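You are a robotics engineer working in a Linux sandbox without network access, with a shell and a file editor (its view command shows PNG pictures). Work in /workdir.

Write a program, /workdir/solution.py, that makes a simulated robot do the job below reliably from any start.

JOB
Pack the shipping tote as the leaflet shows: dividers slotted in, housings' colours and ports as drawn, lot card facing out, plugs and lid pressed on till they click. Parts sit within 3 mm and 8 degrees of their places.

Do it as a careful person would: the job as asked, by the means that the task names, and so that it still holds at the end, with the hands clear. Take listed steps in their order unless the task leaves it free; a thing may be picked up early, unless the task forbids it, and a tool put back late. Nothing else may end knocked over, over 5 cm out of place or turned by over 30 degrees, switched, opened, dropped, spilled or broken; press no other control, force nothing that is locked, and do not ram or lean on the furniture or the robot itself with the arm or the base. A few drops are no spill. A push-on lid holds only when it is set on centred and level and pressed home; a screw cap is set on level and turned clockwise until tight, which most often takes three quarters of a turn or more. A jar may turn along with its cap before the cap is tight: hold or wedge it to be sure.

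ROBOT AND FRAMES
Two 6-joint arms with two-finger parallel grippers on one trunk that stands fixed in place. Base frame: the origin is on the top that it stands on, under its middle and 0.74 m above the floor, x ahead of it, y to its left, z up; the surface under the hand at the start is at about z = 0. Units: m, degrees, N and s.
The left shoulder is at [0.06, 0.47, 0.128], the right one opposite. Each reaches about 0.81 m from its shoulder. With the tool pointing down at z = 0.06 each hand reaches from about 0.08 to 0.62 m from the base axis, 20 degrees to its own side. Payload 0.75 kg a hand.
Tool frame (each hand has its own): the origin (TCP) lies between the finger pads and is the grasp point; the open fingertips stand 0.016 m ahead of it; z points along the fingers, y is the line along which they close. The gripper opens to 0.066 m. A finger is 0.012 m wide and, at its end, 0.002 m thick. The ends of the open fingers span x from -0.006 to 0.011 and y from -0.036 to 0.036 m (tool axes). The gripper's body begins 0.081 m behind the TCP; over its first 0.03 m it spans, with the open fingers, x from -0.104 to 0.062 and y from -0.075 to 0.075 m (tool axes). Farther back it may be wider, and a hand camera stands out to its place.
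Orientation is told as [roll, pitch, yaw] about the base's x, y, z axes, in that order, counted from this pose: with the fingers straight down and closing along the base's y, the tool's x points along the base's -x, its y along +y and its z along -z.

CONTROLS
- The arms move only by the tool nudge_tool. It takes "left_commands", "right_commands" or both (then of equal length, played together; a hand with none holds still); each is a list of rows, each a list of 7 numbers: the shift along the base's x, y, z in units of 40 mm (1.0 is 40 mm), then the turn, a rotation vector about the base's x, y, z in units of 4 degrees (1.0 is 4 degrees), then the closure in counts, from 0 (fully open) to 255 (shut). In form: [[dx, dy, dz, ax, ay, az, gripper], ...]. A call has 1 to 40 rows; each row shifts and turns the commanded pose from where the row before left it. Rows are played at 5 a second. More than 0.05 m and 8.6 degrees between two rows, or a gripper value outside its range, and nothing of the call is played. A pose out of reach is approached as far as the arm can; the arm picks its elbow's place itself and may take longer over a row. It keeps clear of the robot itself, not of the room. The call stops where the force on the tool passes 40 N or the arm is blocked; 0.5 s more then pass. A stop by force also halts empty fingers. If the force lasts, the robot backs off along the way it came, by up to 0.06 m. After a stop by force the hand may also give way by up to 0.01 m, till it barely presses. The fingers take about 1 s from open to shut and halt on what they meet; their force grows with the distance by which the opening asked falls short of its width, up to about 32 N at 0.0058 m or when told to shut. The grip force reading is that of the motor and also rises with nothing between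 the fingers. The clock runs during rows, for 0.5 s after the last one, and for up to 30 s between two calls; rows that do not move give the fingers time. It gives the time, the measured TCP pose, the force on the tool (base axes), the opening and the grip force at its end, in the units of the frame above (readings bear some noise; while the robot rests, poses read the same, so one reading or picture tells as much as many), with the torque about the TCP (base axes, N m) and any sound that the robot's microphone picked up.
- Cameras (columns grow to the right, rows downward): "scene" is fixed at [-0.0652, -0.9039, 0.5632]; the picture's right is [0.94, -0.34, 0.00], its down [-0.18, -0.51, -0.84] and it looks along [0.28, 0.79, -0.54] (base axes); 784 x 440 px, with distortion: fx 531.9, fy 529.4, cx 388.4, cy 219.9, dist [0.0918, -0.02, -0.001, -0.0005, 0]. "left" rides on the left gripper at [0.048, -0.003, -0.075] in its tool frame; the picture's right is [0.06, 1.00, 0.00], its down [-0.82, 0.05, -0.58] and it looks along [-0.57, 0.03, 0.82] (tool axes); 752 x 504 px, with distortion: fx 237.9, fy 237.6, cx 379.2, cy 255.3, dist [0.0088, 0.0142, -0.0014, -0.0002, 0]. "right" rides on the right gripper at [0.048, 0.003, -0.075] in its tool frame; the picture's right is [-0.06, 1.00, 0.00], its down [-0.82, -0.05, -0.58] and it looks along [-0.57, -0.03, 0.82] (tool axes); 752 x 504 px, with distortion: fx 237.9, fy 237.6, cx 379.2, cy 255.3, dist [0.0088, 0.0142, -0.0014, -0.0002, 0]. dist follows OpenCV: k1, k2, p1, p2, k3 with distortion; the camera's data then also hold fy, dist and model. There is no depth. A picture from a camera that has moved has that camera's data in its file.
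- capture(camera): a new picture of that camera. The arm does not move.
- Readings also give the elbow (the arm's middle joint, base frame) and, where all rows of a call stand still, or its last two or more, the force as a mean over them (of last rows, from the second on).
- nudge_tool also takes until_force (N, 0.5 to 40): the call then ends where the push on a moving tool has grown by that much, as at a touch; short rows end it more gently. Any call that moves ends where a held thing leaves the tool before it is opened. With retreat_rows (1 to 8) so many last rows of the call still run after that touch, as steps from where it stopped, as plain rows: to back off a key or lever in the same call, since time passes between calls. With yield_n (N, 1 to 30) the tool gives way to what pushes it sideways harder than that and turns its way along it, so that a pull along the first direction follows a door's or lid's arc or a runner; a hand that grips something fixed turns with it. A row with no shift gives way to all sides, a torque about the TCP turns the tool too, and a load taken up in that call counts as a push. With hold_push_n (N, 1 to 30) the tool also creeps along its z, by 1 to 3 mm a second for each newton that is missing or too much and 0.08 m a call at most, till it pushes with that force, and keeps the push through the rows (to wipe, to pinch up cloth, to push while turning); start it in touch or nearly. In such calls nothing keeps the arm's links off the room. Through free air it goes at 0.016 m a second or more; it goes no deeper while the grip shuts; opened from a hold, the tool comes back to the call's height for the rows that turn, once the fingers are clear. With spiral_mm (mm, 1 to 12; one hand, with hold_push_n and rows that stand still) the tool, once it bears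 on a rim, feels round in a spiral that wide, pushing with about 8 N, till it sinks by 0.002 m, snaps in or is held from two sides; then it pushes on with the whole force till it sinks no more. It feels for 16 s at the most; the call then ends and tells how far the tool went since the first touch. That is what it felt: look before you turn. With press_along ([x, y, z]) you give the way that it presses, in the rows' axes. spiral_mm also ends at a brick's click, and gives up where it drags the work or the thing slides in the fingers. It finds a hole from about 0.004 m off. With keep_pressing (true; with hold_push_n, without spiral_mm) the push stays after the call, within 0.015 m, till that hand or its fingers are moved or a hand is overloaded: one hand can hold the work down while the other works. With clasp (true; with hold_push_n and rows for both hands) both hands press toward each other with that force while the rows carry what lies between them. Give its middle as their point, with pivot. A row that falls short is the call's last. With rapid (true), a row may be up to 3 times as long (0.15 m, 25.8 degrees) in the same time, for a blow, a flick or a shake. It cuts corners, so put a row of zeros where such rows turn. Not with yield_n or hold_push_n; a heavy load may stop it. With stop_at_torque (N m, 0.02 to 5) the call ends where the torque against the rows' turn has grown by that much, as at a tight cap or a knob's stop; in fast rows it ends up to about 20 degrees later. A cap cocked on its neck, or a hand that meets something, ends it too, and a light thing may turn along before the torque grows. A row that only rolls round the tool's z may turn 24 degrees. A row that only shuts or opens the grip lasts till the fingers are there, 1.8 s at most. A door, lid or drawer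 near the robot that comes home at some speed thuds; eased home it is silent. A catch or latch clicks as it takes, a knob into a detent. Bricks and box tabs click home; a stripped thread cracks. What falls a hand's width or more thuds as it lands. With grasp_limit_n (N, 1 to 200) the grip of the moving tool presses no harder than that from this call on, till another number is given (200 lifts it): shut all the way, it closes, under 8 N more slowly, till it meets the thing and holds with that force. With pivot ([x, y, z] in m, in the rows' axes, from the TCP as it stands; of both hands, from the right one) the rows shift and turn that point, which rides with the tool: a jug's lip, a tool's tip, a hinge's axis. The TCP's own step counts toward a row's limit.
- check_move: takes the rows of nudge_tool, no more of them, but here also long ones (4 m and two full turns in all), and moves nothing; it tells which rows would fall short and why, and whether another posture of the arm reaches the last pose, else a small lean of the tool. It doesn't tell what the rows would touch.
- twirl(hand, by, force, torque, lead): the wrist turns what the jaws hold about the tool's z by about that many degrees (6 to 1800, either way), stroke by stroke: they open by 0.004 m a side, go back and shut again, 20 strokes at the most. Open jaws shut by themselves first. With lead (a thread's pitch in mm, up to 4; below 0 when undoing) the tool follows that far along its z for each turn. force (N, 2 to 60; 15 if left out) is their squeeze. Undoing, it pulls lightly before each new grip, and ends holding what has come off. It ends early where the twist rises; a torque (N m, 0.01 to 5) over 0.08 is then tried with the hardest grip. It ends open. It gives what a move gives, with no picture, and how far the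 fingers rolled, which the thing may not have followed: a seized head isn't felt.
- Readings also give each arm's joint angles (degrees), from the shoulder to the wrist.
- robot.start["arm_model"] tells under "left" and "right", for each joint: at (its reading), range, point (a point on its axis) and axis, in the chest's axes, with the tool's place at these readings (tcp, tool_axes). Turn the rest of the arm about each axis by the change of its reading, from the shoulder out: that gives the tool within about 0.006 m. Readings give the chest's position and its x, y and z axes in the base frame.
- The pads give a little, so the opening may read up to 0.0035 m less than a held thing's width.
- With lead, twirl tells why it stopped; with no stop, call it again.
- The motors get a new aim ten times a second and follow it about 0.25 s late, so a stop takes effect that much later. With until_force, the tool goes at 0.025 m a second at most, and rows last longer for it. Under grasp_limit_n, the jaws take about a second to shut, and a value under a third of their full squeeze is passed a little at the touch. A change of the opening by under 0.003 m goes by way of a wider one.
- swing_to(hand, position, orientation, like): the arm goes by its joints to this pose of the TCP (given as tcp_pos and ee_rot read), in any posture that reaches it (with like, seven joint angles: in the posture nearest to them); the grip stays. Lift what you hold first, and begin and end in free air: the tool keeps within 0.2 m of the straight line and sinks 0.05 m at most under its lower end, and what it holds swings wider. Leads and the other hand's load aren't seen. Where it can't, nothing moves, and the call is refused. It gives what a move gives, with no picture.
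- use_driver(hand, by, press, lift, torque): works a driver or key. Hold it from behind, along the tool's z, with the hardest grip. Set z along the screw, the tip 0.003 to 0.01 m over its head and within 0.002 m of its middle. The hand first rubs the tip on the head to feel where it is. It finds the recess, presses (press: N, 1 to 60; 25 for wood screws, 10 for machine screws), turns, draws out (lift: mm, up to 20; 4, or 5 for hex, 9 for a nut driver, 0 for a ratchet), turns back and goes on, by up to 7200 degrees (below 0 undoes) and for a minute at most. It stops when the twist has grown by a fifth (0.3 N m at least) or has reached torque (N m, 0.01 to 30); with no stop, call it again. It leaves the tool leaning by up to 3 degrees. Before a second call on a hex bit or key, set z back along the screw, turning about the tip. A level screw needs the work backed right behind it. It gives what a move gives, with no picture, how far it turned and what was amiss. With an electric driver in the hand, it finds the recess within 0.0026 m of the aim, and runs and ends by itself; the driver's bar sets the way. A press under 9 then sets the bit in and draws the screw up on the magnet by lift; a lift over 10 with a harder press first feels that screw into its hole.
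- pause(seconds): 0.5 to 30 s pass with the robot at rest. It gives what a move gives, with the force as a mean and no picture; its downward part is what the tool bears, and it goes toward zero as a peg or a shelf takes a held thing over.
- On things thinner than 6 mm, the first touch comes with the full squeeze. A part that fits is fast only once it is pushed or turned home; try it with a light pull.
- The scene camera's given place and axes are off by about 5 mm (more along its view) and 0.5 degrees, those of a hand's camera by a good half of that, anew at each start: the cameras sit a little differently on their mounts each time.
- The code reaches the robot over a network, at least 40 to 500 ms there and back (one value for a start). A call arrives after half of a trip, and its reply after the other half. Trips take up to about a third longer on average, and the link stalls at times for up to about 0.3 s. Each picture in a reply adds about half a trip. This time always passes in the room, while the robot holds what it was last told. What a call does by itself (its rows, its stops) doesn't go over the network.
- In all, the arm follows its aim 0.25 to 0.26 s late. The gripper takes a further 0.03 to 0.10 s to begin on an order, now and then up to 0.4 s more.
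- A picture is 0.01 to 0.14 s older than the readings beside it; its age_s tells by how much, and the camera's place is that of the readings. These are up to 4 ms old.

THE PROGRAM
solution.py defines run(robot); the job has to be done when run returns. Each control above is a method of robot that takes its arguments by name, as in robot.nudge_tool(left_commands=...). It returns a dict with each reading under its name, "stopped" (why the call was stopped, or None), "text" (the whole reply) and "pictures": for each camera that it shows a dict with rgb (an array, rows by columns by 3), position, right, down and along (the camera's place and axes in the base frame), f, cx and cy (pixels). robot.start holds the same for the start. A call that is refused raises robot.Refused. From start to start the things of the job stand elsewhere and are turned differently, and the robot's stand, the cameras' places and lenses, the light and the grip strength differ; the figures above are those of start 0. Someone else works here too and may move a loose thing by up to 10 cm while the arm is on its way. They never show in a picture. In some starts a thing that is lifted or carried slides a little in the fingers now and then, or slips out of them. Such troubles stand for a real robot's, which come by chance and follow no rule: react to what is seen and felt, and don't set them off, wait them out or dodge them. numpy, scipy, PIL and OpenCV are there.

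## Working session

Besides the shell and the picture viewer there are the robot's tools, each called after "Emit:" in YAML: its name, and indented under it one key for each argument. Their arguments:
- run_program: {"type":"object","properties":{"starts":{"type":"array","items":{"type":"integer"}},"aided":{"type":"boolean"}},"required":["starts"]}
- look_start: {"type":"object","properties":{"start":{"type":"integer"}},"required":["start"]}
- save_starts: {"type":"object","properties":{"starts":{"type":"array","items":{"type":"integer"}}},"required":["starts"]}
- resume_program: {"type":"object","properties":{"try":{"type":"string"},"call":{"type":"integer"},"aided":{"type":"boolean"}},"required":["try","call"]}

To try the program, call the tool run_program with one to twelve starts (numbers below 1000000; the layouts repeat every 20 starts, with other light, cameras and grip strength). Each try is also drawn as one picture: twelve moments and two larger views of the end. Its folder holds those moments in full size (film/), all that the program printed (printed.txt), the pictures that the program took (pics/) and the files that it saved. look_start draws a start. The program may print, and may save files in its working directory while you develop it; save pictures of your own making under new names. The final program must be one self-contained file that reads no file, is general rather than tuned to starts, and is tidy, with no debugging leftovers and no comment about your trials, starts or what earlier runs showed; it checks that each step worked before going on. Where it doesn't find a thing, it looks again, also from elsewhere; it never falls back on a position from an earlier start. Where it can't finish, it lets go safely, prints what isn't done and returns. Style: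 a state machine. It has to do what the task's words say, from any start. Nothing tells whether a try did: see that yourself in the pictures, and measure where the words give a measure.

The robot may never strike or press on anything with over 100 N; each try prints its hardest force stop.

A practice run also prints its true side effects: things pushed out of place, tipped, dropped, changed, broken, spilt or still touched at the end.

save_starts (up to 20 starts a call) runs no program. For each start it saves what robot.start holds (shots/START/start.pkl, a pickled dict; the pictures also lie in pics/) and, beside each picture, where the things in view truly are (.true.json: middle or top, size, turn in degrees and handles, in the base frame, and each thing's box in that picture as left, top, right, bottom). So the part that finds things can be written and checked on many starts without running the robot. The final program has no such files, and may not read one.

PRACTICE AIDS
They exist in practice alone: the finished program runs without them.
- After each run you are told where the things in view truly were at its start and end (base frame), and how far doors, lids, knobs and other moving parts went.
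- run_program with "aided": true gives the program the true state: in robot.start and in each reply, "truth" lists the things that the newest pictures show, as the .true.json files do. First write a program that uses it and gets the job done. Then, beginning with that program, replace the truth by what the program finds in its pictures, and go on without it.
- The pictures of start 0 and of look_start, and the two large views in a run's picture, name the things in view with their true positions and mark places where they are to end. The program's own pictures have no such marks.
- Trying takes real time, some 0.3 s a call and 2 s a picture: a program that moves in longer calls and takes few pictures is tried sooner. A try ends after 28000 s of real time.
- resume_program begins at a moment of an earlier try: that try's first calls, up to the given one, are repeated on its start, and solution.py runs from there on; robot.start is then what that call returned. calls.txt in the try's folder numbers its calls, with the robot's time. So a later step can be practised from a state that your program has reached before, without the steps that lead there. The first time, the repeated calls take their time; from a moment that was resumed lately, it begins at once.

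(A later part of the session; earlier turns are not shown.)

```bash
cd /workdir && R=$(cd runs; ls -d 038_*); ./ev $R | cut -c1-1700; ./judge $R
```

```text
== 038_start60
 longL shorL shorL purpR purpL | 213 purpR c1.7 l15 RELAY: purpL oranR oranR | 306 oranR c3.6 l15 RELAY: oranL plugR plugR plugR plugR plugR plugR | 491 lotL c1.4 l15: <506 read> h!510 S ok p!529 ok lid(L [567 The tote is packed.]
== 038_start61
 longL shorL | 125 shorL c0.1 l0: h!138 S ok | 156 purpR c0.5 l3: s178 s190 S ok purpR purpR oranR oranR | 312 oranR c0.8 l0 RELAY: oranL plugR plugR plugR plugL plugR plugR EX513+ EX521+ EX529+ EX537+ EX545+ EX553+ | 553 lotL c20.1 l25 F: m!555 EX563+ EX571+ | 571 lotL c19.2 l25 F: m!573 EX581+ EX589+ | 589 lotL c11.6 l30 F: m!591 EX599+ EX607+ | 607 lotL c14.4 l30 F: m!609 EX617+ | 617 lotL c16.4 l30 F: m!619 EX627+ EX635+ EX643+ | 643 lotL c11.5 l30 F: m!645 EX653+ EX661+ | 661 lotL c22.2 l50 PASS F: m!663 EX671+ | 671 lotL c16.4 l25 F: m!673 EX681+ | 681 lotL c16.1 l30 F: m!683 EX691+ [692 Not done: lot card, lid]
== 038_start62
 longL shorL shorL purpR purpR | 216 purpR c2.1 l15 RELAY: purpL oranR | 280 oranR c1.8 l15: s302 S ok | 321 oranR c0.5 l0 RELAY: oranL plugR plugL plugR plugR plugR | 497 plugR c0.0 l0 RELAY: | 510 plugL c0.0 l0: s539 S ok | 555 lotL c0.3 l0: <566 read> S ok ok lid(L [628 The tote is packed.]
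== 038_start63
 longL shorL shorL purpR purpL purpR oranR oranL | 293 oranR c2.6 l0 RELAY: oranL plugR plugR plugR plugR plugR | 445 plugR c0.0 l0 RELAY: plugL | 490 lotL c9.1 l30: <504 read> S ok ok lid(L [567 The tote is packed.]
== 038_start64
| 56 longL c0.1 l0: h!67 h!70 h!76 S ok | 87 shorL c0.1 l0: h!99 h!102 h!107 S ok | 118 shorL c0.1 l0: h!134 h!137 h!144 S ok | 159 purpR c0.7 l3: s181 S ok purpR | 221 purpR c3.3 l15 RELAY: purpL oranR oranR oranR | 330 plugR c0.0 l0: h!342 S ok | 352 plugR c0.0 l0: h!363 S p!377 ok plugR plugR | 433 plugL c1.0 l15: [446 insert: the plug has turned in the fingers] ok <452 carry SET_DOWN l 0.1> [460 set_down: the left arm was stopped: stopped in r] ok <471 carry SET_DOWN l 4.1> [477 set_down: the left arm was stopped: stopped in r] ok <482 carry SET_DOWN l 0.7> | 490 plugL c1.0 l15: m!492 plugL plugR | 553 lotL c1.4 l15: h!564 h!566 h!569 [571 insert: the lot card's print cannot be made out] <575 carry INSERT l 0.9> h!579 h!581 h!583 [584 insert: the lot card's print cannot be made out] <588 carry INSERT l 0.9> h!592 h!594 h!596 [597 insert: the lot card's print cannot be made out] <600 carry INSERT l 0.9> h!604 h!606 h!609 [611 insert: the lot card's print cannot be made out] <615 carry INSERT l 0.9> h!619 h!621 h!623 [624 insert: the lot card's print cannot be made out] <627 carry INSERT l 0.9> h!631 h!633 h!636 [638 insert: the lot card's print cannot be made out] <642 carry INSERT l 0.9> h!646 h!648 h!650 [652 insert: the lot card's print cannot be made out] <656 carry INSERT l 0.9> h!660 h!662 h!664 [665 insert: the lot card's print cannot be made out] <668 carry INSERT l 0.9> h!672 h!674 h!676 [677 insert: the lot card's print cannot be made out] <680 carry INSERT l 0.9> h!684 h!686 h!689 [691 insert: the lot card's print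 cannot be made out] <695 carry INSERT l 0.9> h!699 h!701 h!703 [704 insert: the lot card's print cannot be made out] <707 carry INSERT l 0.9> h!71
== 038_start65
| 50 longL c0.0 l0: h!74 S ok shorL shorL purpR purpR | 201 purpR c0.4 l0 RELAY: | 217 purpL c0.4 l3: m!220 | 223 purpR c4.8 l15 RELAY: purpL oranL oranR oranR plugR plugR plugR plugR plugR plugR | 484 lotL c0.4 l0: <501 read> h!505 s509 h!514 S ok p!528 ok | 532 lid(L c0.0 l0: S [586 The lot card is not in its place.] BAD586 | 586 lotL c1.0 l0: [615 The lot card is not in its place.] BAD615 | 615 lotL c1.0 l0: [650 The lot card is not in its place.] BAD650 | 650 lotL c1.0 l0: [693 The lot card is not in its place.] BAD693 | 693 lotL c1.0 l0: ok [710 The tote is packed.]
== 038_start66
 longL shorL shorL purpR purpR | 213 purpR c1.2 l15 RELAY: purpL oranR oranR oranL plugR plugR plugR | 406 plugR c0.4 l0: h!420 S ok plugR plugR | 492 lotL c0.2 l0: <506 read> h!510 S ok p!523 p!526 ok lid(L [574 The tote is packed.]
== 038_start67
 longL shorL shorL purpR purpR purpL oranR oranR | 277 oranR c1.6 l0 RELAY: oranL plugR plugR plugR plugR plugR | 443 plugR c3.3 l30: [446 pick: the right arm was stopped: it fell short] | 448 plugR c3.6 l30: [450 pick: the right STOP ] | 452 plugR c3.6 l30: [454 pick: the right arm was stopped: it fell short] | 456 plugR c4.4 l30: [458 pick: the right arm was stopped: it fell short] | 460 plugR c4.4 l30: [462 pick: the right arm was stopped: it fell short] plugR | 491 lotL c0.4 l0: <507 read> h!511 S ok p!524 p!526 ok | 528 lid(L c0.0 l0: h!541 h!547 S [592 The lot card is not in its place.] BAD592 | 592 lotL c1.0 l0: [629 The lot card is not in its place.] BAD629 | 629 lotL c1.0 l0: ok [652 The tote is packed.]
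== 038_start68
 longL shorL shorL | 153 purpR c0.4 l3: m!158 purpR purpL purpR oranR oranR | 282 oranR c1.4 l0 RELAY: oranL plugR plugR plugR plugR plugR plugR | 463 lotL c0.4 l0: <477 read> h!481 s491 h!496 S ok ok | 512 lid(L c0.0 l0: S [566 The lot card is not in its place.] BAD566 | 566 lotL c0.7 l0: [600 The lot card is not in its place.] BAD600 | 600 lotL c0.7 l0: [634 The lot card is not in its place.] BAD634 | 634 lotL c0.7 l0: [670 The lot card is not in its place.] BAD670 | 670 lotL c0.7 l0: [706 The lot card is not in its place.] BAD706 | 706 lotL c0.7 l0: [747 The lot card is not in its place.] BAD747 | 747 lotL c0.7 l0: [777 The lot card is not in its place.] BAD777 | 777 lotL c0.7 l0: [816 The lot card is not in its place.] BAD816 | 816 lotL c0.7 l0: [852 The lot card is not in its place.] BAD852 | 852 lotL c0.7 l0: ok [869 The tote is packed.]
== 038_start69
 longL shorL shorL purpR purpR | 202 purpR c5.2 l15 RELAY: purpL | 242 oranR c0.4 l3: m!247 oranR | 266 oranR c1.6 l3: SLIP275 EX286+ | 286 oranR c1.6 l3: s310 S ok | 335 oranR c0.4 l0 RELAY: oranL plugR plugR plugR plugR plugR plugR | 517 lotL c0.2 l0: <536 read> h!540 S ok p!557 ok lid(L [602 The tote is packed.]
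start60 long 0.9/0 shor 0.9/0 valv 2.0/0 port 1.8/2 lot 0.5/0 tote 0.9/0 | tote moves
start61 long 0.8/0 shor 1.4/0 valv 1.4/0 port(5!) 1.7/1 lot(0!) 0.0/0 tote(0!) 0.0/0 | tote moves
start62 long 0.8/0 shor 0.8/0 valv 1.1/0 port 1.4/2 lot 0.8/0 tote(0!) 0.0/0 | tote moves
start63 long 0.9/0 shor 0.6/0 valv 1.7/0 port 1.9/0 lot 0.9/4 tote(0!) 0.0/0 | tote moves
start64 long 1.2/0 shor 1.0/0 valv 6.6/5 port(5!) 5.4/3 lot(0!) 0.0/0 tote(0!) 0.0/0 | tote moves
start65 long 0.8/0 shor 0.9/0 valv 1.0/1 port 1.2/1 lot 0.2/0 tote 0.8/0 | tote moves
start66 long 0.8/0 shor 0.6/1 valv 2.1/1 port 2.6/3 lot 0.4/0 tote(0!) 0.0/0 | tote moves
start67 long 0.7/0 shor 1.4/0 valv 1.3/0 port(5!) 1.8/1 lot 0.9/0 tote(0!) 0.0/0 | tote moves
start68 long 0.9/0 shor 0.9/0 valv 1.0/0 port(5!) 1.3/2 lot 0.4/0 tote 0.2/0 | tote moves
start69 long 1.2/0 shor 0.8/0 valv 1.3/0 port 1.4/3 lot 0.2/1 tote 0.3/0 | tote moves
```

```bash
cd /workdir && grep -m1 'leaf' runs/038_start61/log.txt | cut -c1-900; ./lg 038_start61 497 556 140; rm -f v/m.png; python3 - <<'P'
import sys;sys.path.insert(0,'/workdir/dev')
from rp import *
run='038_start61';L=recs(run)
ims=[];lab=[]
c=np.array([.152,.3,.025])
for n,(mm,k,r) in enumerate(L[:560]):
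    if mm!='capture' or 160<n<498: continue
    p=r['pictures'][k['camera']];d=np.array(p['position'])-c
    x=np.array([p['right'],p['down'],p['along']])@-d;px=x[:2]/x[2]*p['f']+(p['cx'],p['cy'])
    if x[2]>0 and 40<px[0]<710 and 40<px[1]<460 and (n<60 or n>497) and np.linalg.norm(d)<.42:
        ims.append(cv2.resize(cv2.getRectSubPix(pic(run,n),(150,150),tuple(px.tolist())),(300,300),interpolation=cv2.INTER_CUBIC));lab.append('%d %s %s'%(n,k['camera'][0],(d*100).astype(int)))
mont(ims[:10],5,'v/m.png',1,lab[:10])
P
```

```text
 50 purp(145,-337,10 y-108) oran(76,-144,10 y71) purp(259,-461,10 y-167) oran(541,-322,9 y139) plug(240,-102,12 y84) purp(331,-286,10 y-167) plug(268,-167,12 y82) plug(292,-129,12 y176) plug(308,-179,12 y88) oran(97,-56,10 y137) plug(141,-254,12 y96) plug(416,-150,12 y117) shor(170,324,20 y122) shor(203,337,21 y122) long(232,354,20 y122) lid(537,409,7 y96) wood(304,-378,7 y180) wood(188,327,7 y32) leaf(543,12,135 y0 FALLEN)
499 tote left 1.00 238 [ 1.1 -0.6 -0.3 -0.1 -0.1 -0.1]
502 tote right 0.97 204 [ 0.4 -0.9 0.3 -0.1 -0. -0. ]
504 tote right 0.96 209 [ 0.4 0.1 -0. 0.1 -0.1 0. ]
506 tote right 0.83 204 [ 0.7 -2. 1.5 -0.2 -0. -0. ]
509 tote left 0.99 229 [ 0.3 0.2 -0.1 0. -0. 0.1]
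511 tote left 0.96 216 [-0.4 0.6 0.7 0.1 0.1 -0. ]
513 tote left 0.94 246 [-0.1 -0.6 -0.1 -0.1 0. -0. ]
513 remember lot (285,101,22 y113 FALLEN) 
513 EXAMINE [334.3 111.9 15. ] lot (285,101,22 y113 FALLEN)
515 tote left 0.98 370 [ 0.6 -0.3 -0.8 0. -0.1 -0. ]
517 tote left 0.96 278 [-0.2 0.4 0. 0. 0. 0. ]
519 tote left 0.99 228 [-0.4 0.2 0.4 0.1 0.1 -0.1]
521 tote left 0.95 246 [-0.7 0.2 0.1 -0. 0.1 -0.1]
521 remember lot (284,95,16 y-69 FALLEN) 
521 EXAMINE [285. 101.5 22.7] lot (284,95,16 y-69 FALLEN)
523 tote left 0.98 369 [ 0.3 -0.2 -0.7 -0. -0.1 0. ]
525 tote left 0.99 295 [-0.4 0.1 0.3 0. 0.1 0.1]
527 tote left 0.87 327 [-0.4 -0.1 0.4 -0. 0.1 0. ]
529 tote left 0.92 251 [-0.4 -0.1 -0.1 -0. 0. -0.1]
529 remember lot (254,70,15 y129 FALLEN) 
529 EXAMINE [284.7 95.4 16.2] lot (254,70,15 y129 FALLEN)
531 tote left 0.98 369 [ 0.1 -0.2 -0.7 -0. -0.1 0. ]
533 tote left 0.91 291 [0. 0.2 0. 0.1 0.1 0. ]
535 tote left 0.87 324 [-0.7 0.2 0.5 -0. 0.1 0. ]
537 tote left 0.90 246 [-0.3 -0. -0. -0. 0. -0.1]
537 remember lot (243,72,25 y-51 FALLEN) 
537 EXAMINE [254.9 70.8 15.5] lot (243,72,25 y-51 FALLEN)
539 tote left 0.98 370 [ 0.2 0. -0.6 -0. -0.1 -0. ]
541 tote left 0.98 292 [-0.1 0.2 0.1 0.1 0.1 -0. ]
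543 tote left 0.85 318 [-0.7 -0.1 0.6 -0. 0.1 0. ]
545 tote left 0.86 233 [-1.1 -0.3 -0.1 -0. 0.1 0. ]
545 remember lot (262,61,10 y-47 FALLEN) 
545 EXAMINE [243.4 72.3 25.9] lot (262,61,10 y-47 FALLEN)
547 tote left 0.99 371 [ 1.2 0.4 -0.5 0. -0.1 -0.1]
549 tote left 0.92 291 [-0.2 0.1 0.1 0.1 0.1 0. ]
551 tote left 0.86 321 [-0.9 0. 0.5 -0. 0.1 0. ]
553 tote left 0.89 239 [-0.3 -0.1 -0.1 0. 0. 0. ]
553 remember lot (242,72,25 y129 FALLEN) 
553 EXAMINE [262.3 61.5 10. ] lot (242,72,25 y129 FALLEN)
553 CHOOSE t=808 lot (242,72,25 y129 FALLEN) [ 0. -80.2] left cost 20.1 lean 25 
555 tote left 0.92 297 [-0.1 0.5 0.4 0. 0.1 -0.1]
555 measure left 0.25 12 [ 10.6 -3.4 -8.9 -13.6 0.9 -9.2] FAIL
```

View /workdir/v/m.png

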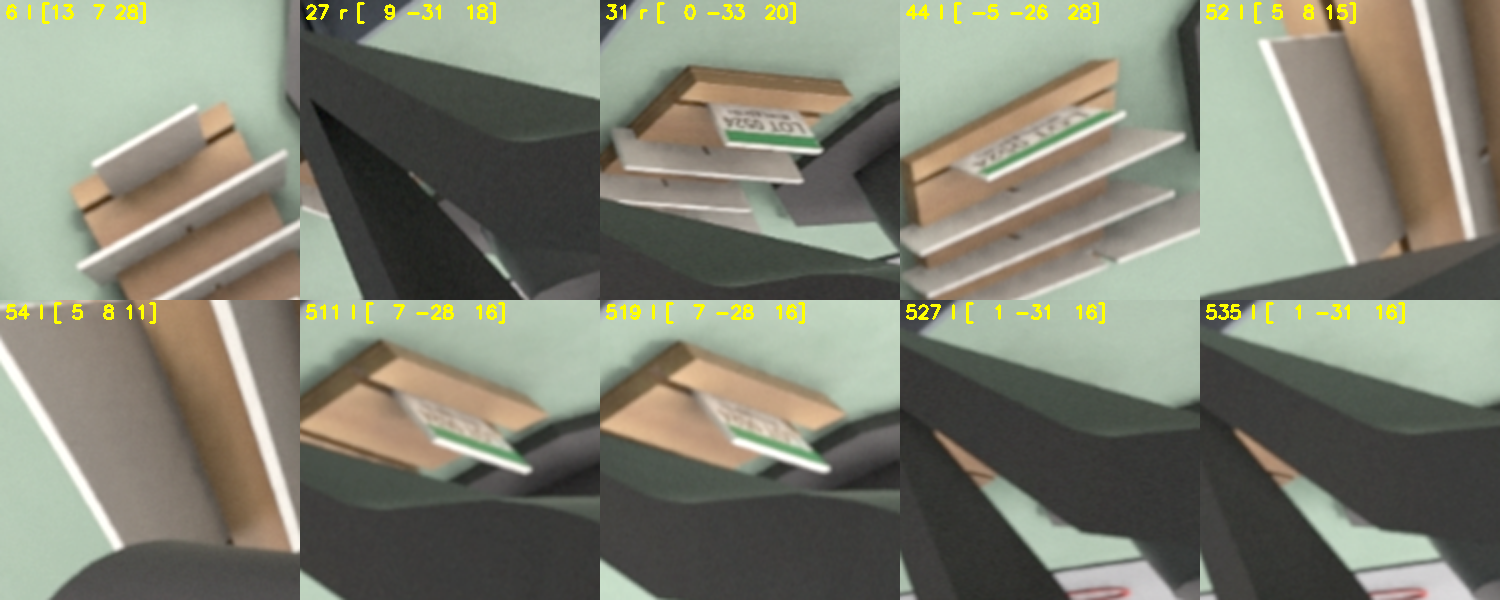

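```bash
cd /workdir && cat dev/k10.py && rm -f v/m.png && python3 dev/k10.py 038_start61:513,521,553 && python3 - <<'P'
import sys;sys.path.insert(0,'/workdir/dev')
from rp import *
m,p=state('038_start61',498)
print([(np.rint(s*1e3).astype(int).tolist()) for s in p.surveyor._leads(m.CARD)])
P
```

```text
# k10 RUN:n,n : the examinations that ended at these calls (NEW=1: present source)
import sys,os;sys.path.insert(0,'/workdir/dev')
from rp import *
ims=[];lab=[]
for arg in sys.argv[1:]:
    run,ns=arg.split(':');L=recs(run)
    for n in map(int,ns.split(',')):
        m=loadrun(run);patch(m,*os.environ.get('NEW','').split());m.KEEP=lambda k:False;po=m.posed;de=m.descended;D=[]
        def d(*a): D.append(de(*a));return D[-1]
        def h(shape,sig,solids):
            r=po(shape,sig,solids)
            if m.G['r'].n==n:
                t=m.Thing(shape,D[-1][0][0]@m.shift(*-shape.body.middle));i=m.inverse(m.G['p'].scene.tote)
                T=[x for v,_ in sig for x in L[v.n][2].get('truth',[]) if shape.name.split()[-1] in x['name']]
                x=min(T,key=lambda x:np.linalg.norm(x['centre']-t.middle),default=None)
                print(arg,n,'miss %.2f'%D[-1][1],'in tote',(m.apply(i,t.middle)*1e3).round(1),'axis',(i@t.pose)[:3,2].round(2),x and ('true tilt %d off'%x['tilt'],((x['centre']-t.middle)*1e3).round(0).tolist()))
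                s=3 if shape is m.PLUG else 1.5
                for v,px in sig:
                    im=show(m,v,[],s)
                    cv2.polylines(im,[cv2.convexHull(((px+.5)*s).astype(np.int32))],True,(255,255,0),1)
                    cv2.polylines(im,[cv2.convexHull(((v.project(t.corners)+.5)*s).astype(np.int32))],True,(0,255,0),1)
                    ims.append(cv2.getRectSubPix(im,(250,250),tuple((px.mean(0)*s).tolist())));lab.append(str(v.n))
            return r
        m.posed=h;m.descended=d;replay(m,run,n,since=n-3)
mont(ims,6,'/workdir/v/m.png',1,lab)
038_start61:513,521,553 513 miss 0.80 in tote [ 17.9 -23.4  22.7] axis [0.  1.  0.1] ('true tilt 0 off', [-134.0, 198.0, 2.0])
038_start61:513,521,553 521 miss 0.67 in tote [ 12.5 -20.   16.2] axis [-0.1 -1.  -0.2] ('true tilt 0 off', [-134.0, 204.0, 9.0])
038_start61:513,521,553 553 miss 0.53 in tote [14.1 27.7 25.9] axis [-0.1 -0.9  0.4] ('true tilt 0 off', [-92.0, 226.0, -1.0])
[[334, 112, 15], [245, -103, 15], [240, -102, 15], [292, -129, 15], [300, -129, 15], [290, -131, 15], [292, -131, 15], [89, -44, 15], [88, -52, 15], [269, -167, 15], [267, -168, 15], [268, -170, 15], [308, -179, 15], [305, -180, 15], [307, -181, 15], [415, -148, 15], [142, 301, 15], [415, -149, 15], [411, -152, 15], [414, -150, 15], [80, -132, 15], [521, 214, 15], [80, -140, 15], [185, 362, 15], [512, -188, 15], [139, -253, 15], [141, -254, 15], [324, -288, 15], [322, -293, 15], [676, 197, 15], [609, -187, 15], [145, -350, 15], [536, -314, 15], [251, -466, 15], [160, -517, 15], [225, -630, 15], [443, -631, 15]]
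```

View /workdir/v/m.png

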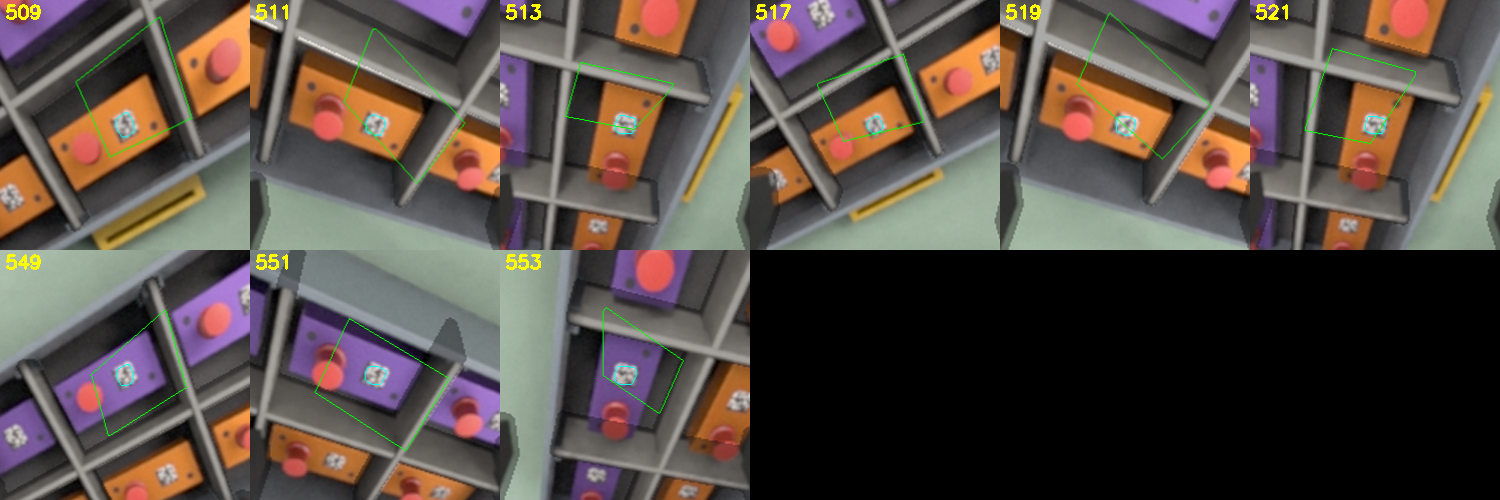

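```bash
cd /workdir && ./lg 038_start64 0 78 110 | grep -v ' at \['; ./lg 038_start64 553 584 110| grep -v ' at \['; rm -f v/m.png; python3 dev/k5.py 038_start64:67,99,342,564,566,569,579,581,583
```

```text
 16 tote left 0.96 346 [-0. -0. -4.9 -1.6 -0.6 -0. ]
 18 tote left 0.85 257 [ 0.7 -0.5 -0.6 0.5 -0.1 0.1]
 20 tote left 0.97 250 [ 0. -0.3 1.1 -0.1 -0.1 0. ]
 22 tote left 0.94 302 [ 0. 0.4 1.1 0.2 -0.1 -0. ]
 24 tote left 0.92 255 [ 0.3 -0.2 0.3 -0.2 -0.1 -0. ]
 26 tote left 0.99 256 [ 0.2 0.3 0.1 -0.1 -0.1 -0.1]
 31 tote right 0.89 302 [-11.6 -6.6 -5.4 -0.8 1.6 -2.8]
 33 tote right 0.88 198 [ 1.4 -1.1 0.3 0.2 0. -0.1]
 35 tote right 0.95 265 [ 0.4 -0.1 0.9 -0. 0.1 -0.1]
 37 tote right 0.93 234 [-0.3 0.2 0.2 0. 0. 0.1]
 39 tote right 0.96 321 [ 1.1 -1. 0.3 0.1 -0.2 -0.1]
 41 tote right 0.84 47 [-0.8 -2.7 0.8 -0.2 0. -0.1]
 43 tote right 0.99 159 [ 2.1 0.1 1.9 0. -0.3 -0. ]
 45 tote right FAIL 1.00 18
 47 tote right 0.97 313 [ 0.1 0.6 0.1 0. -0. 0.1]
 50 tote left FAIL 0.79 259
 52 tote left 1.00 210 [-0.2 0.2 -0.1 -0.1 0. 0. ]
 54 tote left 1.00 217 [-2.2 -0.2 0.8 -0.2 0.1 0. ]
 56 tote left FAIL 1.00 11
 56 purp(30,-319,10 y176) oran(545,-483,10 y-105) plug(197,-473,12 y87) plug(468,-459,12 y127) purp(286,-228,1
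 56 CHOOSE t=95 long(308,309,22 y75) [0. 0.] left cost 0.1 lean 0 
 58 measure left 0.94 78 [ 1.6 2.4 0.6 -0.2 0.2 0.1] 
 60 measure left 1.00 148 [-0. 0.3 0.5 0.2 -0.1 -0.1] 
 62 grip 2.0
 64 wood 34585:0.01
 67 tote right 0.97 369 [-0.3 -1.9 0.2 -0.1 0. -0.2]
 67 held right 0.00 0 [ 0. 0. 0. -0. 0. 0.] FAIL
 68 tote left 1.00 130 [ 0.5 0.2 0.6 -0. -0.2 -0.1]
 68 held left 0.96 130 [ 0. -0. 0. 0.1 -0. 0. ] 
 70 tote right 0.94 348 [-0.6 0. -0.4 -0. 0. -0. ]
 70 held right 0.00 0 [0. 0. 0. 0. 0. 0.] FAIL
 71 tote left 0.99 119 [ 0.2 -0.6 -0.2 -0.1 -0. 0. ]
 71 held left 0.96 130 [ 0. 0. 0. 0. -0. 0.] 
 76 tote right 0.93 334 [ 0.2 -0. -0.2 -0. 0. -0.3]
 76 held right 0.00 0 [0. 0. 0. 0. 0. 0.] FAIL
 77 tote left 0.99 127 [ 0.2 -0.3 0.2 -0.1 -0. 0. ]
 77 held left 0.95 128 [ 0. 0. 0. 0. -0. 0.1] 
553 remember lot (208,334,25 y-104) 
553 CHOOSE t=874 lot (208,334,25 y-104) [ 0. -80.2] left cost 1.4 lean 15 
555 measure left 1.00 39 [-0. 0.8 0.2 -0.2 0. 0.2] 
557 measure left 1.00 47 [-0.3 -0.3 0.3 0.2 0.5 -0.6] 
559 grip 1.4
561 wood 45933:0.01
564 held right 0.00 0 [ 0. 0. 0. 0. -0. 0.] FAIL
566 held right 0.04 1 [ 14.1 1.2 15.4 0.7 -34.2 0.6] FAIL
569 held right 0.05 1 [-0.9 0. 0.1 -0. -0.1 0. ] FAIL
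571 PRINT insert: the lot card's print cannot be made out
575 tote right 0.90 351 [ 0.1 -0.4 -0.6 -0. 0.1 -0. ]
575 NOTE carry INSERT l 0.9
579 held right 0.00 0 [ 0. 0. 0. 0. -0. -0.] FAIL
581 held right 0.05 1 [ 1.1 -0. -0.2 0. 0.1 -0. ] FAIL
583 held right 0.09 2 [-1.4 0. -0.1 0.1 4. -0. ] FAIL
584 PRINT insert: the lot card's print cannot be made out
```

View /workdir/v/m.png

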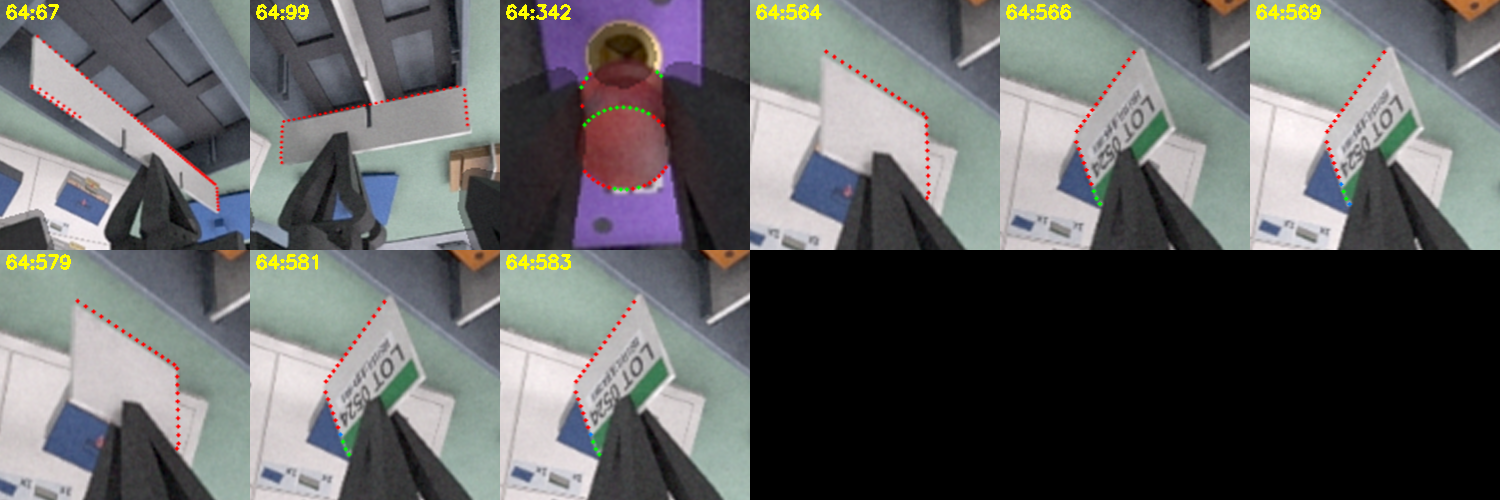

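```bash
cd /workdir && cat > dev/wb.py <<'P'
# table colour per run and camera: true (by geometry-free median of first pictures) against what the program takes
import sys;sys.path.insert(0,'/workdir/dev')
from rp import *
import core as C,json,os
rows=[]
seen=set()
for d in sorted(glob.glob('/workdir/runs/0[0-9][0-9]_start*'),reverse=True):
    st=int(d.split('start')[1].split('_')[0]) if d.split('start')[1].isdigit() else None
    if st is None or st in seen: continue
    F=sorted(glob.glob(d+'/pics/*.png'),key=lambda f:int(f.split('/')[-1].split('_')[0]))
    F=[f for f in F if '/000_' not in f]
    if len(F)<10 or int(F[0].split('/')[-1].split('_')[0])>8: continue
    seen.add(st)
    for cam in('left','right'):
        f=[x for x in F if x.endswith(cam+'.png')][0];rgb=cv2.GaussianBlur(cv2.imread(f)[:,:,::-1].astype(np.float32),(0,0),.9)+4
        r,b=np.log(rgb[...,0]/rgb[...,1]),np.log(rgb[...,2]/rgb[...,1]);ok=rgb[...,1]>60
        H,x,y=np.histogram2d(r[ok],b[ok],bins=60,range=[[-.6,.6],[-.6,.6]]);H=cv2.GaussianBlur(H,(0,0),1);i,j=np.unravel_index(H.argmax(),H.shape)
        t=(abs(r-x[i]-.01)<.06)&(abs(b-y[j]-.01)<.06)&ok
        old=(abs(r+.15)<.1)&(abs(b+.22)<.11)&(rgb[...,1]>70)
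        rows.append((st,cam,np.median(r[t]),np.median(b[t]),np.median(rgb[...,1][t]),t.mean(),old.mean(),np.median(r[old]) if old.any() else 9,np.median(b[old]) if old.any() else 9))
A=np.array([r[2:] for r in rows]);print(len(rows),'mean',A.mean(0).round(3),'sd',A.std(0).round(3),'min',A.min(0).round(2),'max',A.max(0).round(2))
for r in sorted(rows,key=lambda r:-abs(r[2]-r[7])-abs(r[3]-r[8]))[:14]: print(r[0],r[1],*['%.3f'%x for x in r[2:]])
P
python3 dev/wb.py
```

```text
132 mean [ -0.142  -0.199 139.987   0.377   0.37   -0.142  -0.2  ] sd [ 0.03   0.036 17.352  0.038  0.053  0.03   0.035] min [-0.24 -0.27 95.56  0.28  0.   -0.23 -0.27] max [-5.0000e-02 -8.0000e-02  1.9003e+02  4.6000e-01  4.6000e-01 -6.0000e-02
 -1.2000e-01]
64 right -0.166 -0.084 146.305 0.378 0.003 -0.176 -0.116
7 left -0.165 -0.119 130.445 0.317 0.215 -0.171 -0.125
42 left -0.053 -0.250 144.343 0.441 0.264 -0.058 -0.254
41 right -0.236 -0.136 148.980 0.370 0.301 -0.233 -0.134
23 left -0.175 -0.121 175.689 0.436 0.379 -0.177 -0.123
64 left -0.169 -0.116 161.620 0.369 0.295 -0.171 -0.117
44 right -0.074 -0.258 151.924 0.390 0.377 -0.075 -0.258
59 right -0.232 -0.200 141.379 0.405 0.396 -0.232 -0.200
45 right -0.127 -0.134 163.884 0.309 0.308 -0.128 -0.135
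27 right -0.149 -0.206 117.300 0.404 0.394 -0.149 -0.207
41 left -0.144 -0.192 164.218 0.345 0.347 -0.144 -0.192
20 left -0.189 -0.152 129.111 0.340 0.335 -0.189 -0.152
45 left -0.160 -0.137 171.778 0.330 0.324 -0.160 -0.137
47 left -0.146 -0.245 127.436 0.337 0.338 -0.146 -0.245
```

```bash
cd /workdir && ./lg 038_start64 433 492 170; python3 dev/tr.py 038_start64 433 553 plug | cut -c1-420 | head -24
```

```text
433 tote right 1.00 276 [ 0.1 0.1 -0.3 -0. 0. 0. ]
433 packed 0.96 52 [-0.5 -0.5 0.5 0. -0.3 0. ] 
433 packed 0.91 61 [-0.2 -0.4 -0.4 -0.1 -0.2 0.2] 
433 CHECK True 2
433 CHOOSE t=643 plug(105,-27,12 y95) [63. 33.] left cost 1.0 lean 15 
436 measure left 0.93 51 [-0.1 0.7 -0. 0.1 -0.1 0.2] 
438 measure left 0.79 58 [-0.2 -0.1 0.3 -0.1 0.1 -0. ] 
441 grip 12.2
443 at [-2.1 -0.5 67.5 1.9 -0.7 0.4] F [-1.8 3. -0.3] w12.0 
444 tote left 0.99 196 [ 0.1 -0.2 0.3 -0.1 0. -0. ]
444 packed 1.00 49 [ 0. -0.1 0.1 -0. -0.1 0. ] 
444 held left 1.00 35 [-1.1 -0.3 13. 0.5 -8.4 0.1] 
445 at [-0.8 -0.7 15.7 -0.2 0.5 -0.2] F [-0.3 1.3 3.9] w12.0 
446 tote left 1.00 200 [ 0. -0.3 0.2 -0.1 -0. -0. ]
446 packed 1.00 58 [-0.2 -0. 0.2 -0. -0. 0.2] 
446 held left 0.89 42 [-0.6 0.1 4.1 -0.2 -0.4 -0. ] 
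446 PRINT insert: the plug has turned in the fingers
447 at [-1. 0.1 66.4 0.1 0.8 -0.4] F [ 0.2 -1.4 -1.2] w12.2 
450 tote right 0.91 353 [-0.2 -0.5 -0.5 0. 0.1 0.1]
452 tote right 0.99 176 [-0.4 0.3 -0.5 0. 0. -0. ]
452 packed 0.57 21 [-0.6 -0. -0.5 -0.2 0.1 0.5] 
452 CHECK True 1
452 NOTE carry SET_DOWN l 0.1
455 held left 1.00 25 [ 0.2 0.1 -0. -0.1 0.1 0. ] 
460 TEXT ['stopped in row 5 (left hand): the force on the tool passed its limit at 40 N (the readings are from after the stop); the commanded pose is now the measured one
460 PRINT set_down: the left arm was stopped: stopped in row 5 (left hand): the force on the tool passed its limit at 40 N (the readings are from after the stop); the com
463 tote right 0.92 358 [-0.3 -0. -0.2 -0. 0. -0.1]
465 tote right 1.00 175 [-0.2 0.1 -0. -0. 0. 0. ]
465 packed 0.86 44 [-2.9 -0. -0.5 -0.8 -0.5 0.4] 
465 notsits purple housing [76. 33.]
468 tote left 1.00 165 [-0.1 -0.8 0.2 -0. 0.1 0.1]
468 packed 0.92 61 [-3.7 0.1 1.2 -1. -2.2 1.3] 
468 notsits purple housing [76. 33.]
471 tote right 0.98 187 [ 0.1 0.4 -0.2 0.1 -0. -0. ]
471 packed 0.96 25 [-1. -0.3 -0.5 -0.4 -0.8 0.8] 
471 CHECK True 1
471 NOTE carry SET_DOWN l 4.1
474 held left 1.00 45 [-0.9 0. 7.6 -0. 2.3 -0. ] 
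477 TEXT ['stopped in row 7 (left hand): the force on the tool passed its limit at 40 N (the readings are from after the stop); the commanded pose is now the measured one
477 PRINT set_down: the left arm was stopped: stopped in row 7 (left hand): the force on the tool passed its limit at 40 N (the readings are from after the stop); the com
480 tote right 0.91 352 [ 0.1 -0.2 -0.5 -0. 0.1 -0. ]
482 tote right 1.00 177 [-0.2 0.4 -0.1 0. 0. 0.1]
482 packed 0.86 44 [-2.3 0.1 0.1 -0.6 -1.6 0.5] 
482 CHECK True 1
482 NOTE carry SET_DOWN l 0.7
485 held left 1.00 45 [-0.4 -0. -0.1 -0. 1.2 -0. ] 
490 remember plug(100,1,33 y58) 
490 CHOOSE t=762 plug(100,1,33 y58) [ 63. -33.] left cost 1.0 lean 15 
492 remember plug(100,11,12 y166) 
492 measure left 0.66 29 [ 0.6 0.1 -0.9 0. -0. -0. ] FAIL
492 CHOOSE t=770 plug(100,11,12 y166) [63. 33.] left cost 1.7 lean 15 
433 port [252 -68  30] y175 t0 z[20 41] | port [315 -83  30] y-76 t0 z[20 41] | port [333  -8  30] y54 t0 z[20 41] | port [268   6  31] y-53 t0 z[20 41] | port [104 -27  11] y20 t0 z[ 0 21]
444 port [252 -68  30] y175 t0 z[20 41] | port [315 -83  30] y-76 t0 z[20 41] | port [333  -8  30] y54 t0 z[20 41] | port [268   6  31] y-53 t0 z[20 41] | port [285  79  99] y-87 t2 z[ 89 110]
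446 port [252 -68  30] y175 t0 z[20 41] | port [315 -83  30] y-76 t0 z[20 41] | port [333  -8  30] y54 t0 z[20 41] | port [268   6  30] y-53 t0 z[20 41] | port [285  80  35] y-88 t14 z[22 47]
450 port [252 -68  30] y175 t0 z[20 41] | port [315 -83  30] y-76 t0 z[20 41] | port [333  -8  30] y54 t0 z[20 41] | port [268   6  31] y-53 t0 z[20 41] | port [296 431 196] y-15 t15 z[183 208]
452 port [252 -68  30] y175 t0 z[20 41] | port [315 -83  30] y-76 t0 z[20 41] | port [333  -8  30] y54 t0 z[20 41] | port [268   6  31] y-53 t0 z[20 41] | port [296 431 195] y-15 t15 z[183 208]
455 port [252 -68  30] y175 t0 z[20 41] | port [315 -83  30] y-76 t0 z[20 41] | port [333  -8  30] y54 t0 z[20 41] | port [268   6  31] y-53 t0 z[20 41] | port [155   3  44] y-15 t15 z[32 57]
463 port [252 -68  30] y175 t0 z[20 41] | port [315 -83  30] y-76 t0 z[20 41] | port [333  -8  30] y54 t0 z[20 41] | port [268   6  31] y-53 t0 z[20 41] | port [295 429 189] y-20 t2 z[178 200]
465 port [252 -68  30] y175 t0 z[20 41] | port [315 -83  30] y-76 t0 z[20 41] | port [333  -8  30] y54 t0 z[20 41] | port [268   6  31] y-53 t0 z[20 41] | port [295 429 189] y-20 t2 z[178 199]
468 port [252 -68  30] y175 t0 z[20 41] | port [315 -83  30] y-76 t0 z[20 41] | port [333  -8  30] y54 t0 z[20 41] | port [268   6  31] y-53 t0 z[20 41] | port [292  94 118] y-20 t2 z[107 129]
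471 port [252 -68  30] y175 t0 z[20 41] | port [315 -83  30] y-76 t0 z[20 41] | port [333  -8  30] y54 t0 z[20 41] | port [268   6  31] y-53 t0 z[20 41] | port [297 427 193] y-20 t3 z[182 204]
474 port [252 -68  30] y175 t0 z[20 41] | port [315 -83  30] y-76 t0 z[20 41] | port [333  -8  30] y54 t0 z[20 41] | port [268   6  31] y-53 t0 z[20 41] | port [152   5  45] y-20 t3 z[34 56]
480 port [252 -68  30] y175 t0 z[20 41] | port [315 -83  30] y-76 t0 z[20 41] | port [333  -8  30] y54 t0 z[20 41] | port [268   6  31] y-53 t0 z[20 41] | port [297 429 189] y-20 t1 z[178 200]
482 port [252 -68  30] y175 t0 z[20 41] | port [315 -83  30] y-76 t0 z[20 41] | port [333  -8  30] y54 t0 z[20 41] | port [268   6  31] y-53 t0 z[20 41] | port [296 429 189] y-20 t1 z[178 199]
485 port [252 -68  30] y175 t0 z[20 41] | port [315 -83  30] y-76 t0 z[20 41] | port [333  -8  30] y54 t0 z[20 41] | port [268   6  31] y-53 t0 z[20 41] | port [98 10 60] y42 t11 z[48 73]
492 port [252 -68  30] y175 t0 z[20 41] | port [315 -83  30] y-76 t0 z[20 41] | port [333  -8  30] y54 t0 z[20 41] | port [268   6  31] y-53 t0 z[20 41] | port [99 11 11] y41 t0 z[ 0 21]
506 port [252 -68  30] y175 t0 z[20 41] | port [315 -83  30] y-76 t0 z[20 41] | port [333  -8  30] y54 t0 z[20 41] | port [268   6  31] y-53 t0 z[20 41] | port [283  78  97] y12 t2 z[ 86 107]
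508 port [252 -68  30] y175 t0 z[20 41] | port [315 -83  30] y-76 t0 z[20 41] | port [333  -8  30] y54 t0 z[20 41] | port [268   6  31] y-53 t0 z[20 41] | port [282  77  45] y11 t1 z[35 56]
516 port [252 -68  30] y175 t0 z[20 41] | port [315 -83  30] y-76 t0 z[20 41] | port [333  -8  30] y54 t0 z[20 41] | port [268   6  31] y-53 t0 z[20 41] | port [283  77  34] y11 t2 z[24 45]
548 port [252 -68  30] y175 t0 z[20 41] | port [315 -83  30] y-76 t0 z[20 41] | port [333  -8  30] y54 t0 z[20 41] | port [268   6  31] y-53 t0 z[20 41] | port [283  77  34] y11 t3 z[24 45]
```

```bash
cd /workdir && python3 - <<'P'
import sys;sys.path.insert(0,'/workdir/dev')
from rp import *
L=recs('038_start64');prev=None
for n,(m,k,r) in enumerate(L):
    for t in r['truth']:
        if t['name']=='valve housing' and np.linalg.norm(np.array(t['centre'])-(.286,.088,.018))<.02:
            s=(np.rint(np.array(t['centre'])*1e3).tolist(),t['tilt'])
            if prev is None or np.abs(np.subtract(s[0],prev[0])).max()>1.5 or abs(s[1]-prev[1])>1: print(n,s);prev=s
P
./lg 038_start64 330 380 130
```

```text
248 ([288.0, 93.0, 28.0], 2)
250 ([288.0, 94.0, 24.0], 2)
252 ([288.0, 93.0, 18.0], 2)
253 ([288.0, 93.0, 16.0], 2)
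256 ([288.0, 93.0, 15.0], 0)
447 ([286.0, 88.0, 18.0], 5)
330 tote right 0.99 182 [-0.3 -0.2 0.1 0. -0. -0. ]
330 packed 1.00 57 [ 0.3 0.4 -0.6 -0.1 -0.1 -0. ] 
330 CHECK True 1
330 CHOOSE t=496 plug(468,-459,12 y127) [-13. 33.] right cost 0.0 lean 0 
332 measure right 0.98 56 [ 1.7 -0.2 0.6 -0. -0.2 0.1] 
334 measure right 0.93 70 [-0.3 -0. 0.5 -0. -0.2 -0. ] 
337 grip 12.3
339 at [-3.9 -2.7 61.8 -0.2 0.4 -0.2] F [-1.4 -2.4 -0.9] w12.3 
340 tote right 0.97 142 [ 0.3 0. -0. -0. -0. 0. ]
340 packed 1.00 57 [ 0. -0.1 -0. 0. -0. -0.2] 
340 held right 0.75 43 [ 6.6 -0.1 -3.4 0.5 -10.3 0. ] 
341 at [ 1. -0.3 15.1 0.1 -0.3 0.1] F [0.6 0.3 1.4] w12.3 
342 tote right 0.95 113 [ 0.1 0. 0. -0. -0. 0. ]
342 packed 1.00 59 [-0. -0. 0. 0. -0. 0.3] 
342 held right 0.55 22 [ 0.3 0.3 -0.3 0.6 -0.6 0. ] FAIL
343 at [ 0.9 -0.3 14.7 0.1 -0.3 0.1] F [ 0.5 -0.1 0.4] w12.3 
343 grip 12.3
344 at [ 0. -0.4 10.1 -0. -0.1 0.1] F [-0.8 -1.5 0.5] w12.5 
345 at [-0.4 -0.2 5.5 0.1 0.4 0.1] F [-1.3 -1.9 2.1] w12.5 
346 at [-0.5 -0.2 5. 0.1 0.5 0.1] F [-1. -1.8 3.4] w12.5 
347 TEXT ['heard: snap']
347 at [-1.6 -0.5 -1.9 0.2 1.2 0.1] F [-0.1 -0.4 17.9] w12.2 push
348 at [-1.6 -0.4 -1.8 0.2 1.2 0.1] F [-0.1 0.4 -0.7] w12.2 push
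348 SEAT True {'feel': False}
352 tote right 0.99 242 [ 0.2 0.1 -0.3 0. 0. -0. ]
352 packed 0.55 31 [-0.6 -0.2 -0. 0.4 -0.9 0. ] 
352 packed 1.00 65 [-0.6 -0.3 -0.4 -0.1 -0.2 0.1] 
352 CHECK True 2
352 CHOOSE t=532 plug(182,-217,12 y108) [-89. 33.] right cost 0.0 lean 0 
354 measure right 0.98 56 [ 0.2 -0.3 0.3 -0. -0.1 0.1] 
356 measure right 0.98 82 [-0.3 0.1 0.6 -0.1 -0.2 0. ] 
358 grip 12.5
360 at [-1.4 -3.4 60.9 0.2 0.6 -0.2] F [-0.3 -2.2 -1.2] w12.5 
361 tote right 0.91 223 [ 0.4 -0.3 0.5 -0.1 -0.1 0.1]
361 packed 1.00 48 [ 0.1 -0. 0. 0. 0. -0.1] 
361 held right 0.58 30 [ 0.2 -0. 1.1 0.4 -1.4 0. ] 
362 at [ 1.3 0.6 13.6 0.3 -0. -0. ] F [-0.5 1.2 0.9] w12.5 
363 tote right 0.90 262 [ 0.3 -0.1 0. -0. -0.1 0. ]
363 packed 1.00 37 [ 0.1 -0. 0.1 -0. -0.1 0.4] 
363 held right 0.22 10 [-3.2 -0.4 0.1 0.3 9.8 -0.1] FAIL
364 at [ 1. 0.8 13.4 0.3 0.1 -0. ] F [-0.3 0.3 1.4] w12.5 
364 grip 12.5
365 at [-0.2 0.8 9.6 -0.2 0.4 -0.1] F [-0.5 -0.2 0.5] w12.5 
366 at [ 0.4 -0.3 7.9 -0.4 0.3 0.1] F [-1. 0.1 0.6] w12.5 
367 at [ 0.4 -1.3 7.9 -0.7 0.4 0. ] F [ 1.8 2.1 -1.2] w12.5 
368 at [-0.2 -0.9 9.3 -0.7 0.5 0. ] F [ 1.4 2.3 -1.5] w12.5 
369 at [ 0. -0.5 9.6 -0.6 0.4 0. ] F [ 0.9 0.7 -1.3] w12.5 
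370 at [-0.2 -0.1 5.7 -0.4 0.6 -0. ] F [-1. -1. 1.2] w12.5 
371 at [-0.4 -0.1 4.5 -0.4 0.8 -0. ] F [-1. -1.7 4.2] w12.5 
372 TEXT ['heard: snap']
372 at [-1.1 -0.7 -1.5 -0.3 1.2 -0. ] F [-1.3 -1.8 17.2] w12.2 push
373 at [-1. -0.6 -1.5 -0.2 1.2 -0. ] F [-0.6 0.1 3.3] w12.2 push
373 SEAT True {'feel': False}
377 tote right 0.92 375 [-0.1 0. -0. 0. 0. -0.1]
377 packed 0.49 28 [-0.3 -0.3 0. 0.5 -0.4 0. ] FAIL
377 notsits plug [-89. 33.]
377 packed 0.98 58 [-0.4 -0.5 -0.5 0.4 0.1 -0.2] 
379 tote right 1.00 239 [ 0.3 -0.2 -0.3 0. -0. 0.1]
379 packed 0.86 31 [ 0.2 -0.2 0.6 -0.3 -1.4 -0.1] 
379 CHECK True 2
379 CHOOSE t=569 plug(164,-69,11 y122) [-89. -33.] right cost 0.0 lean 0 
```

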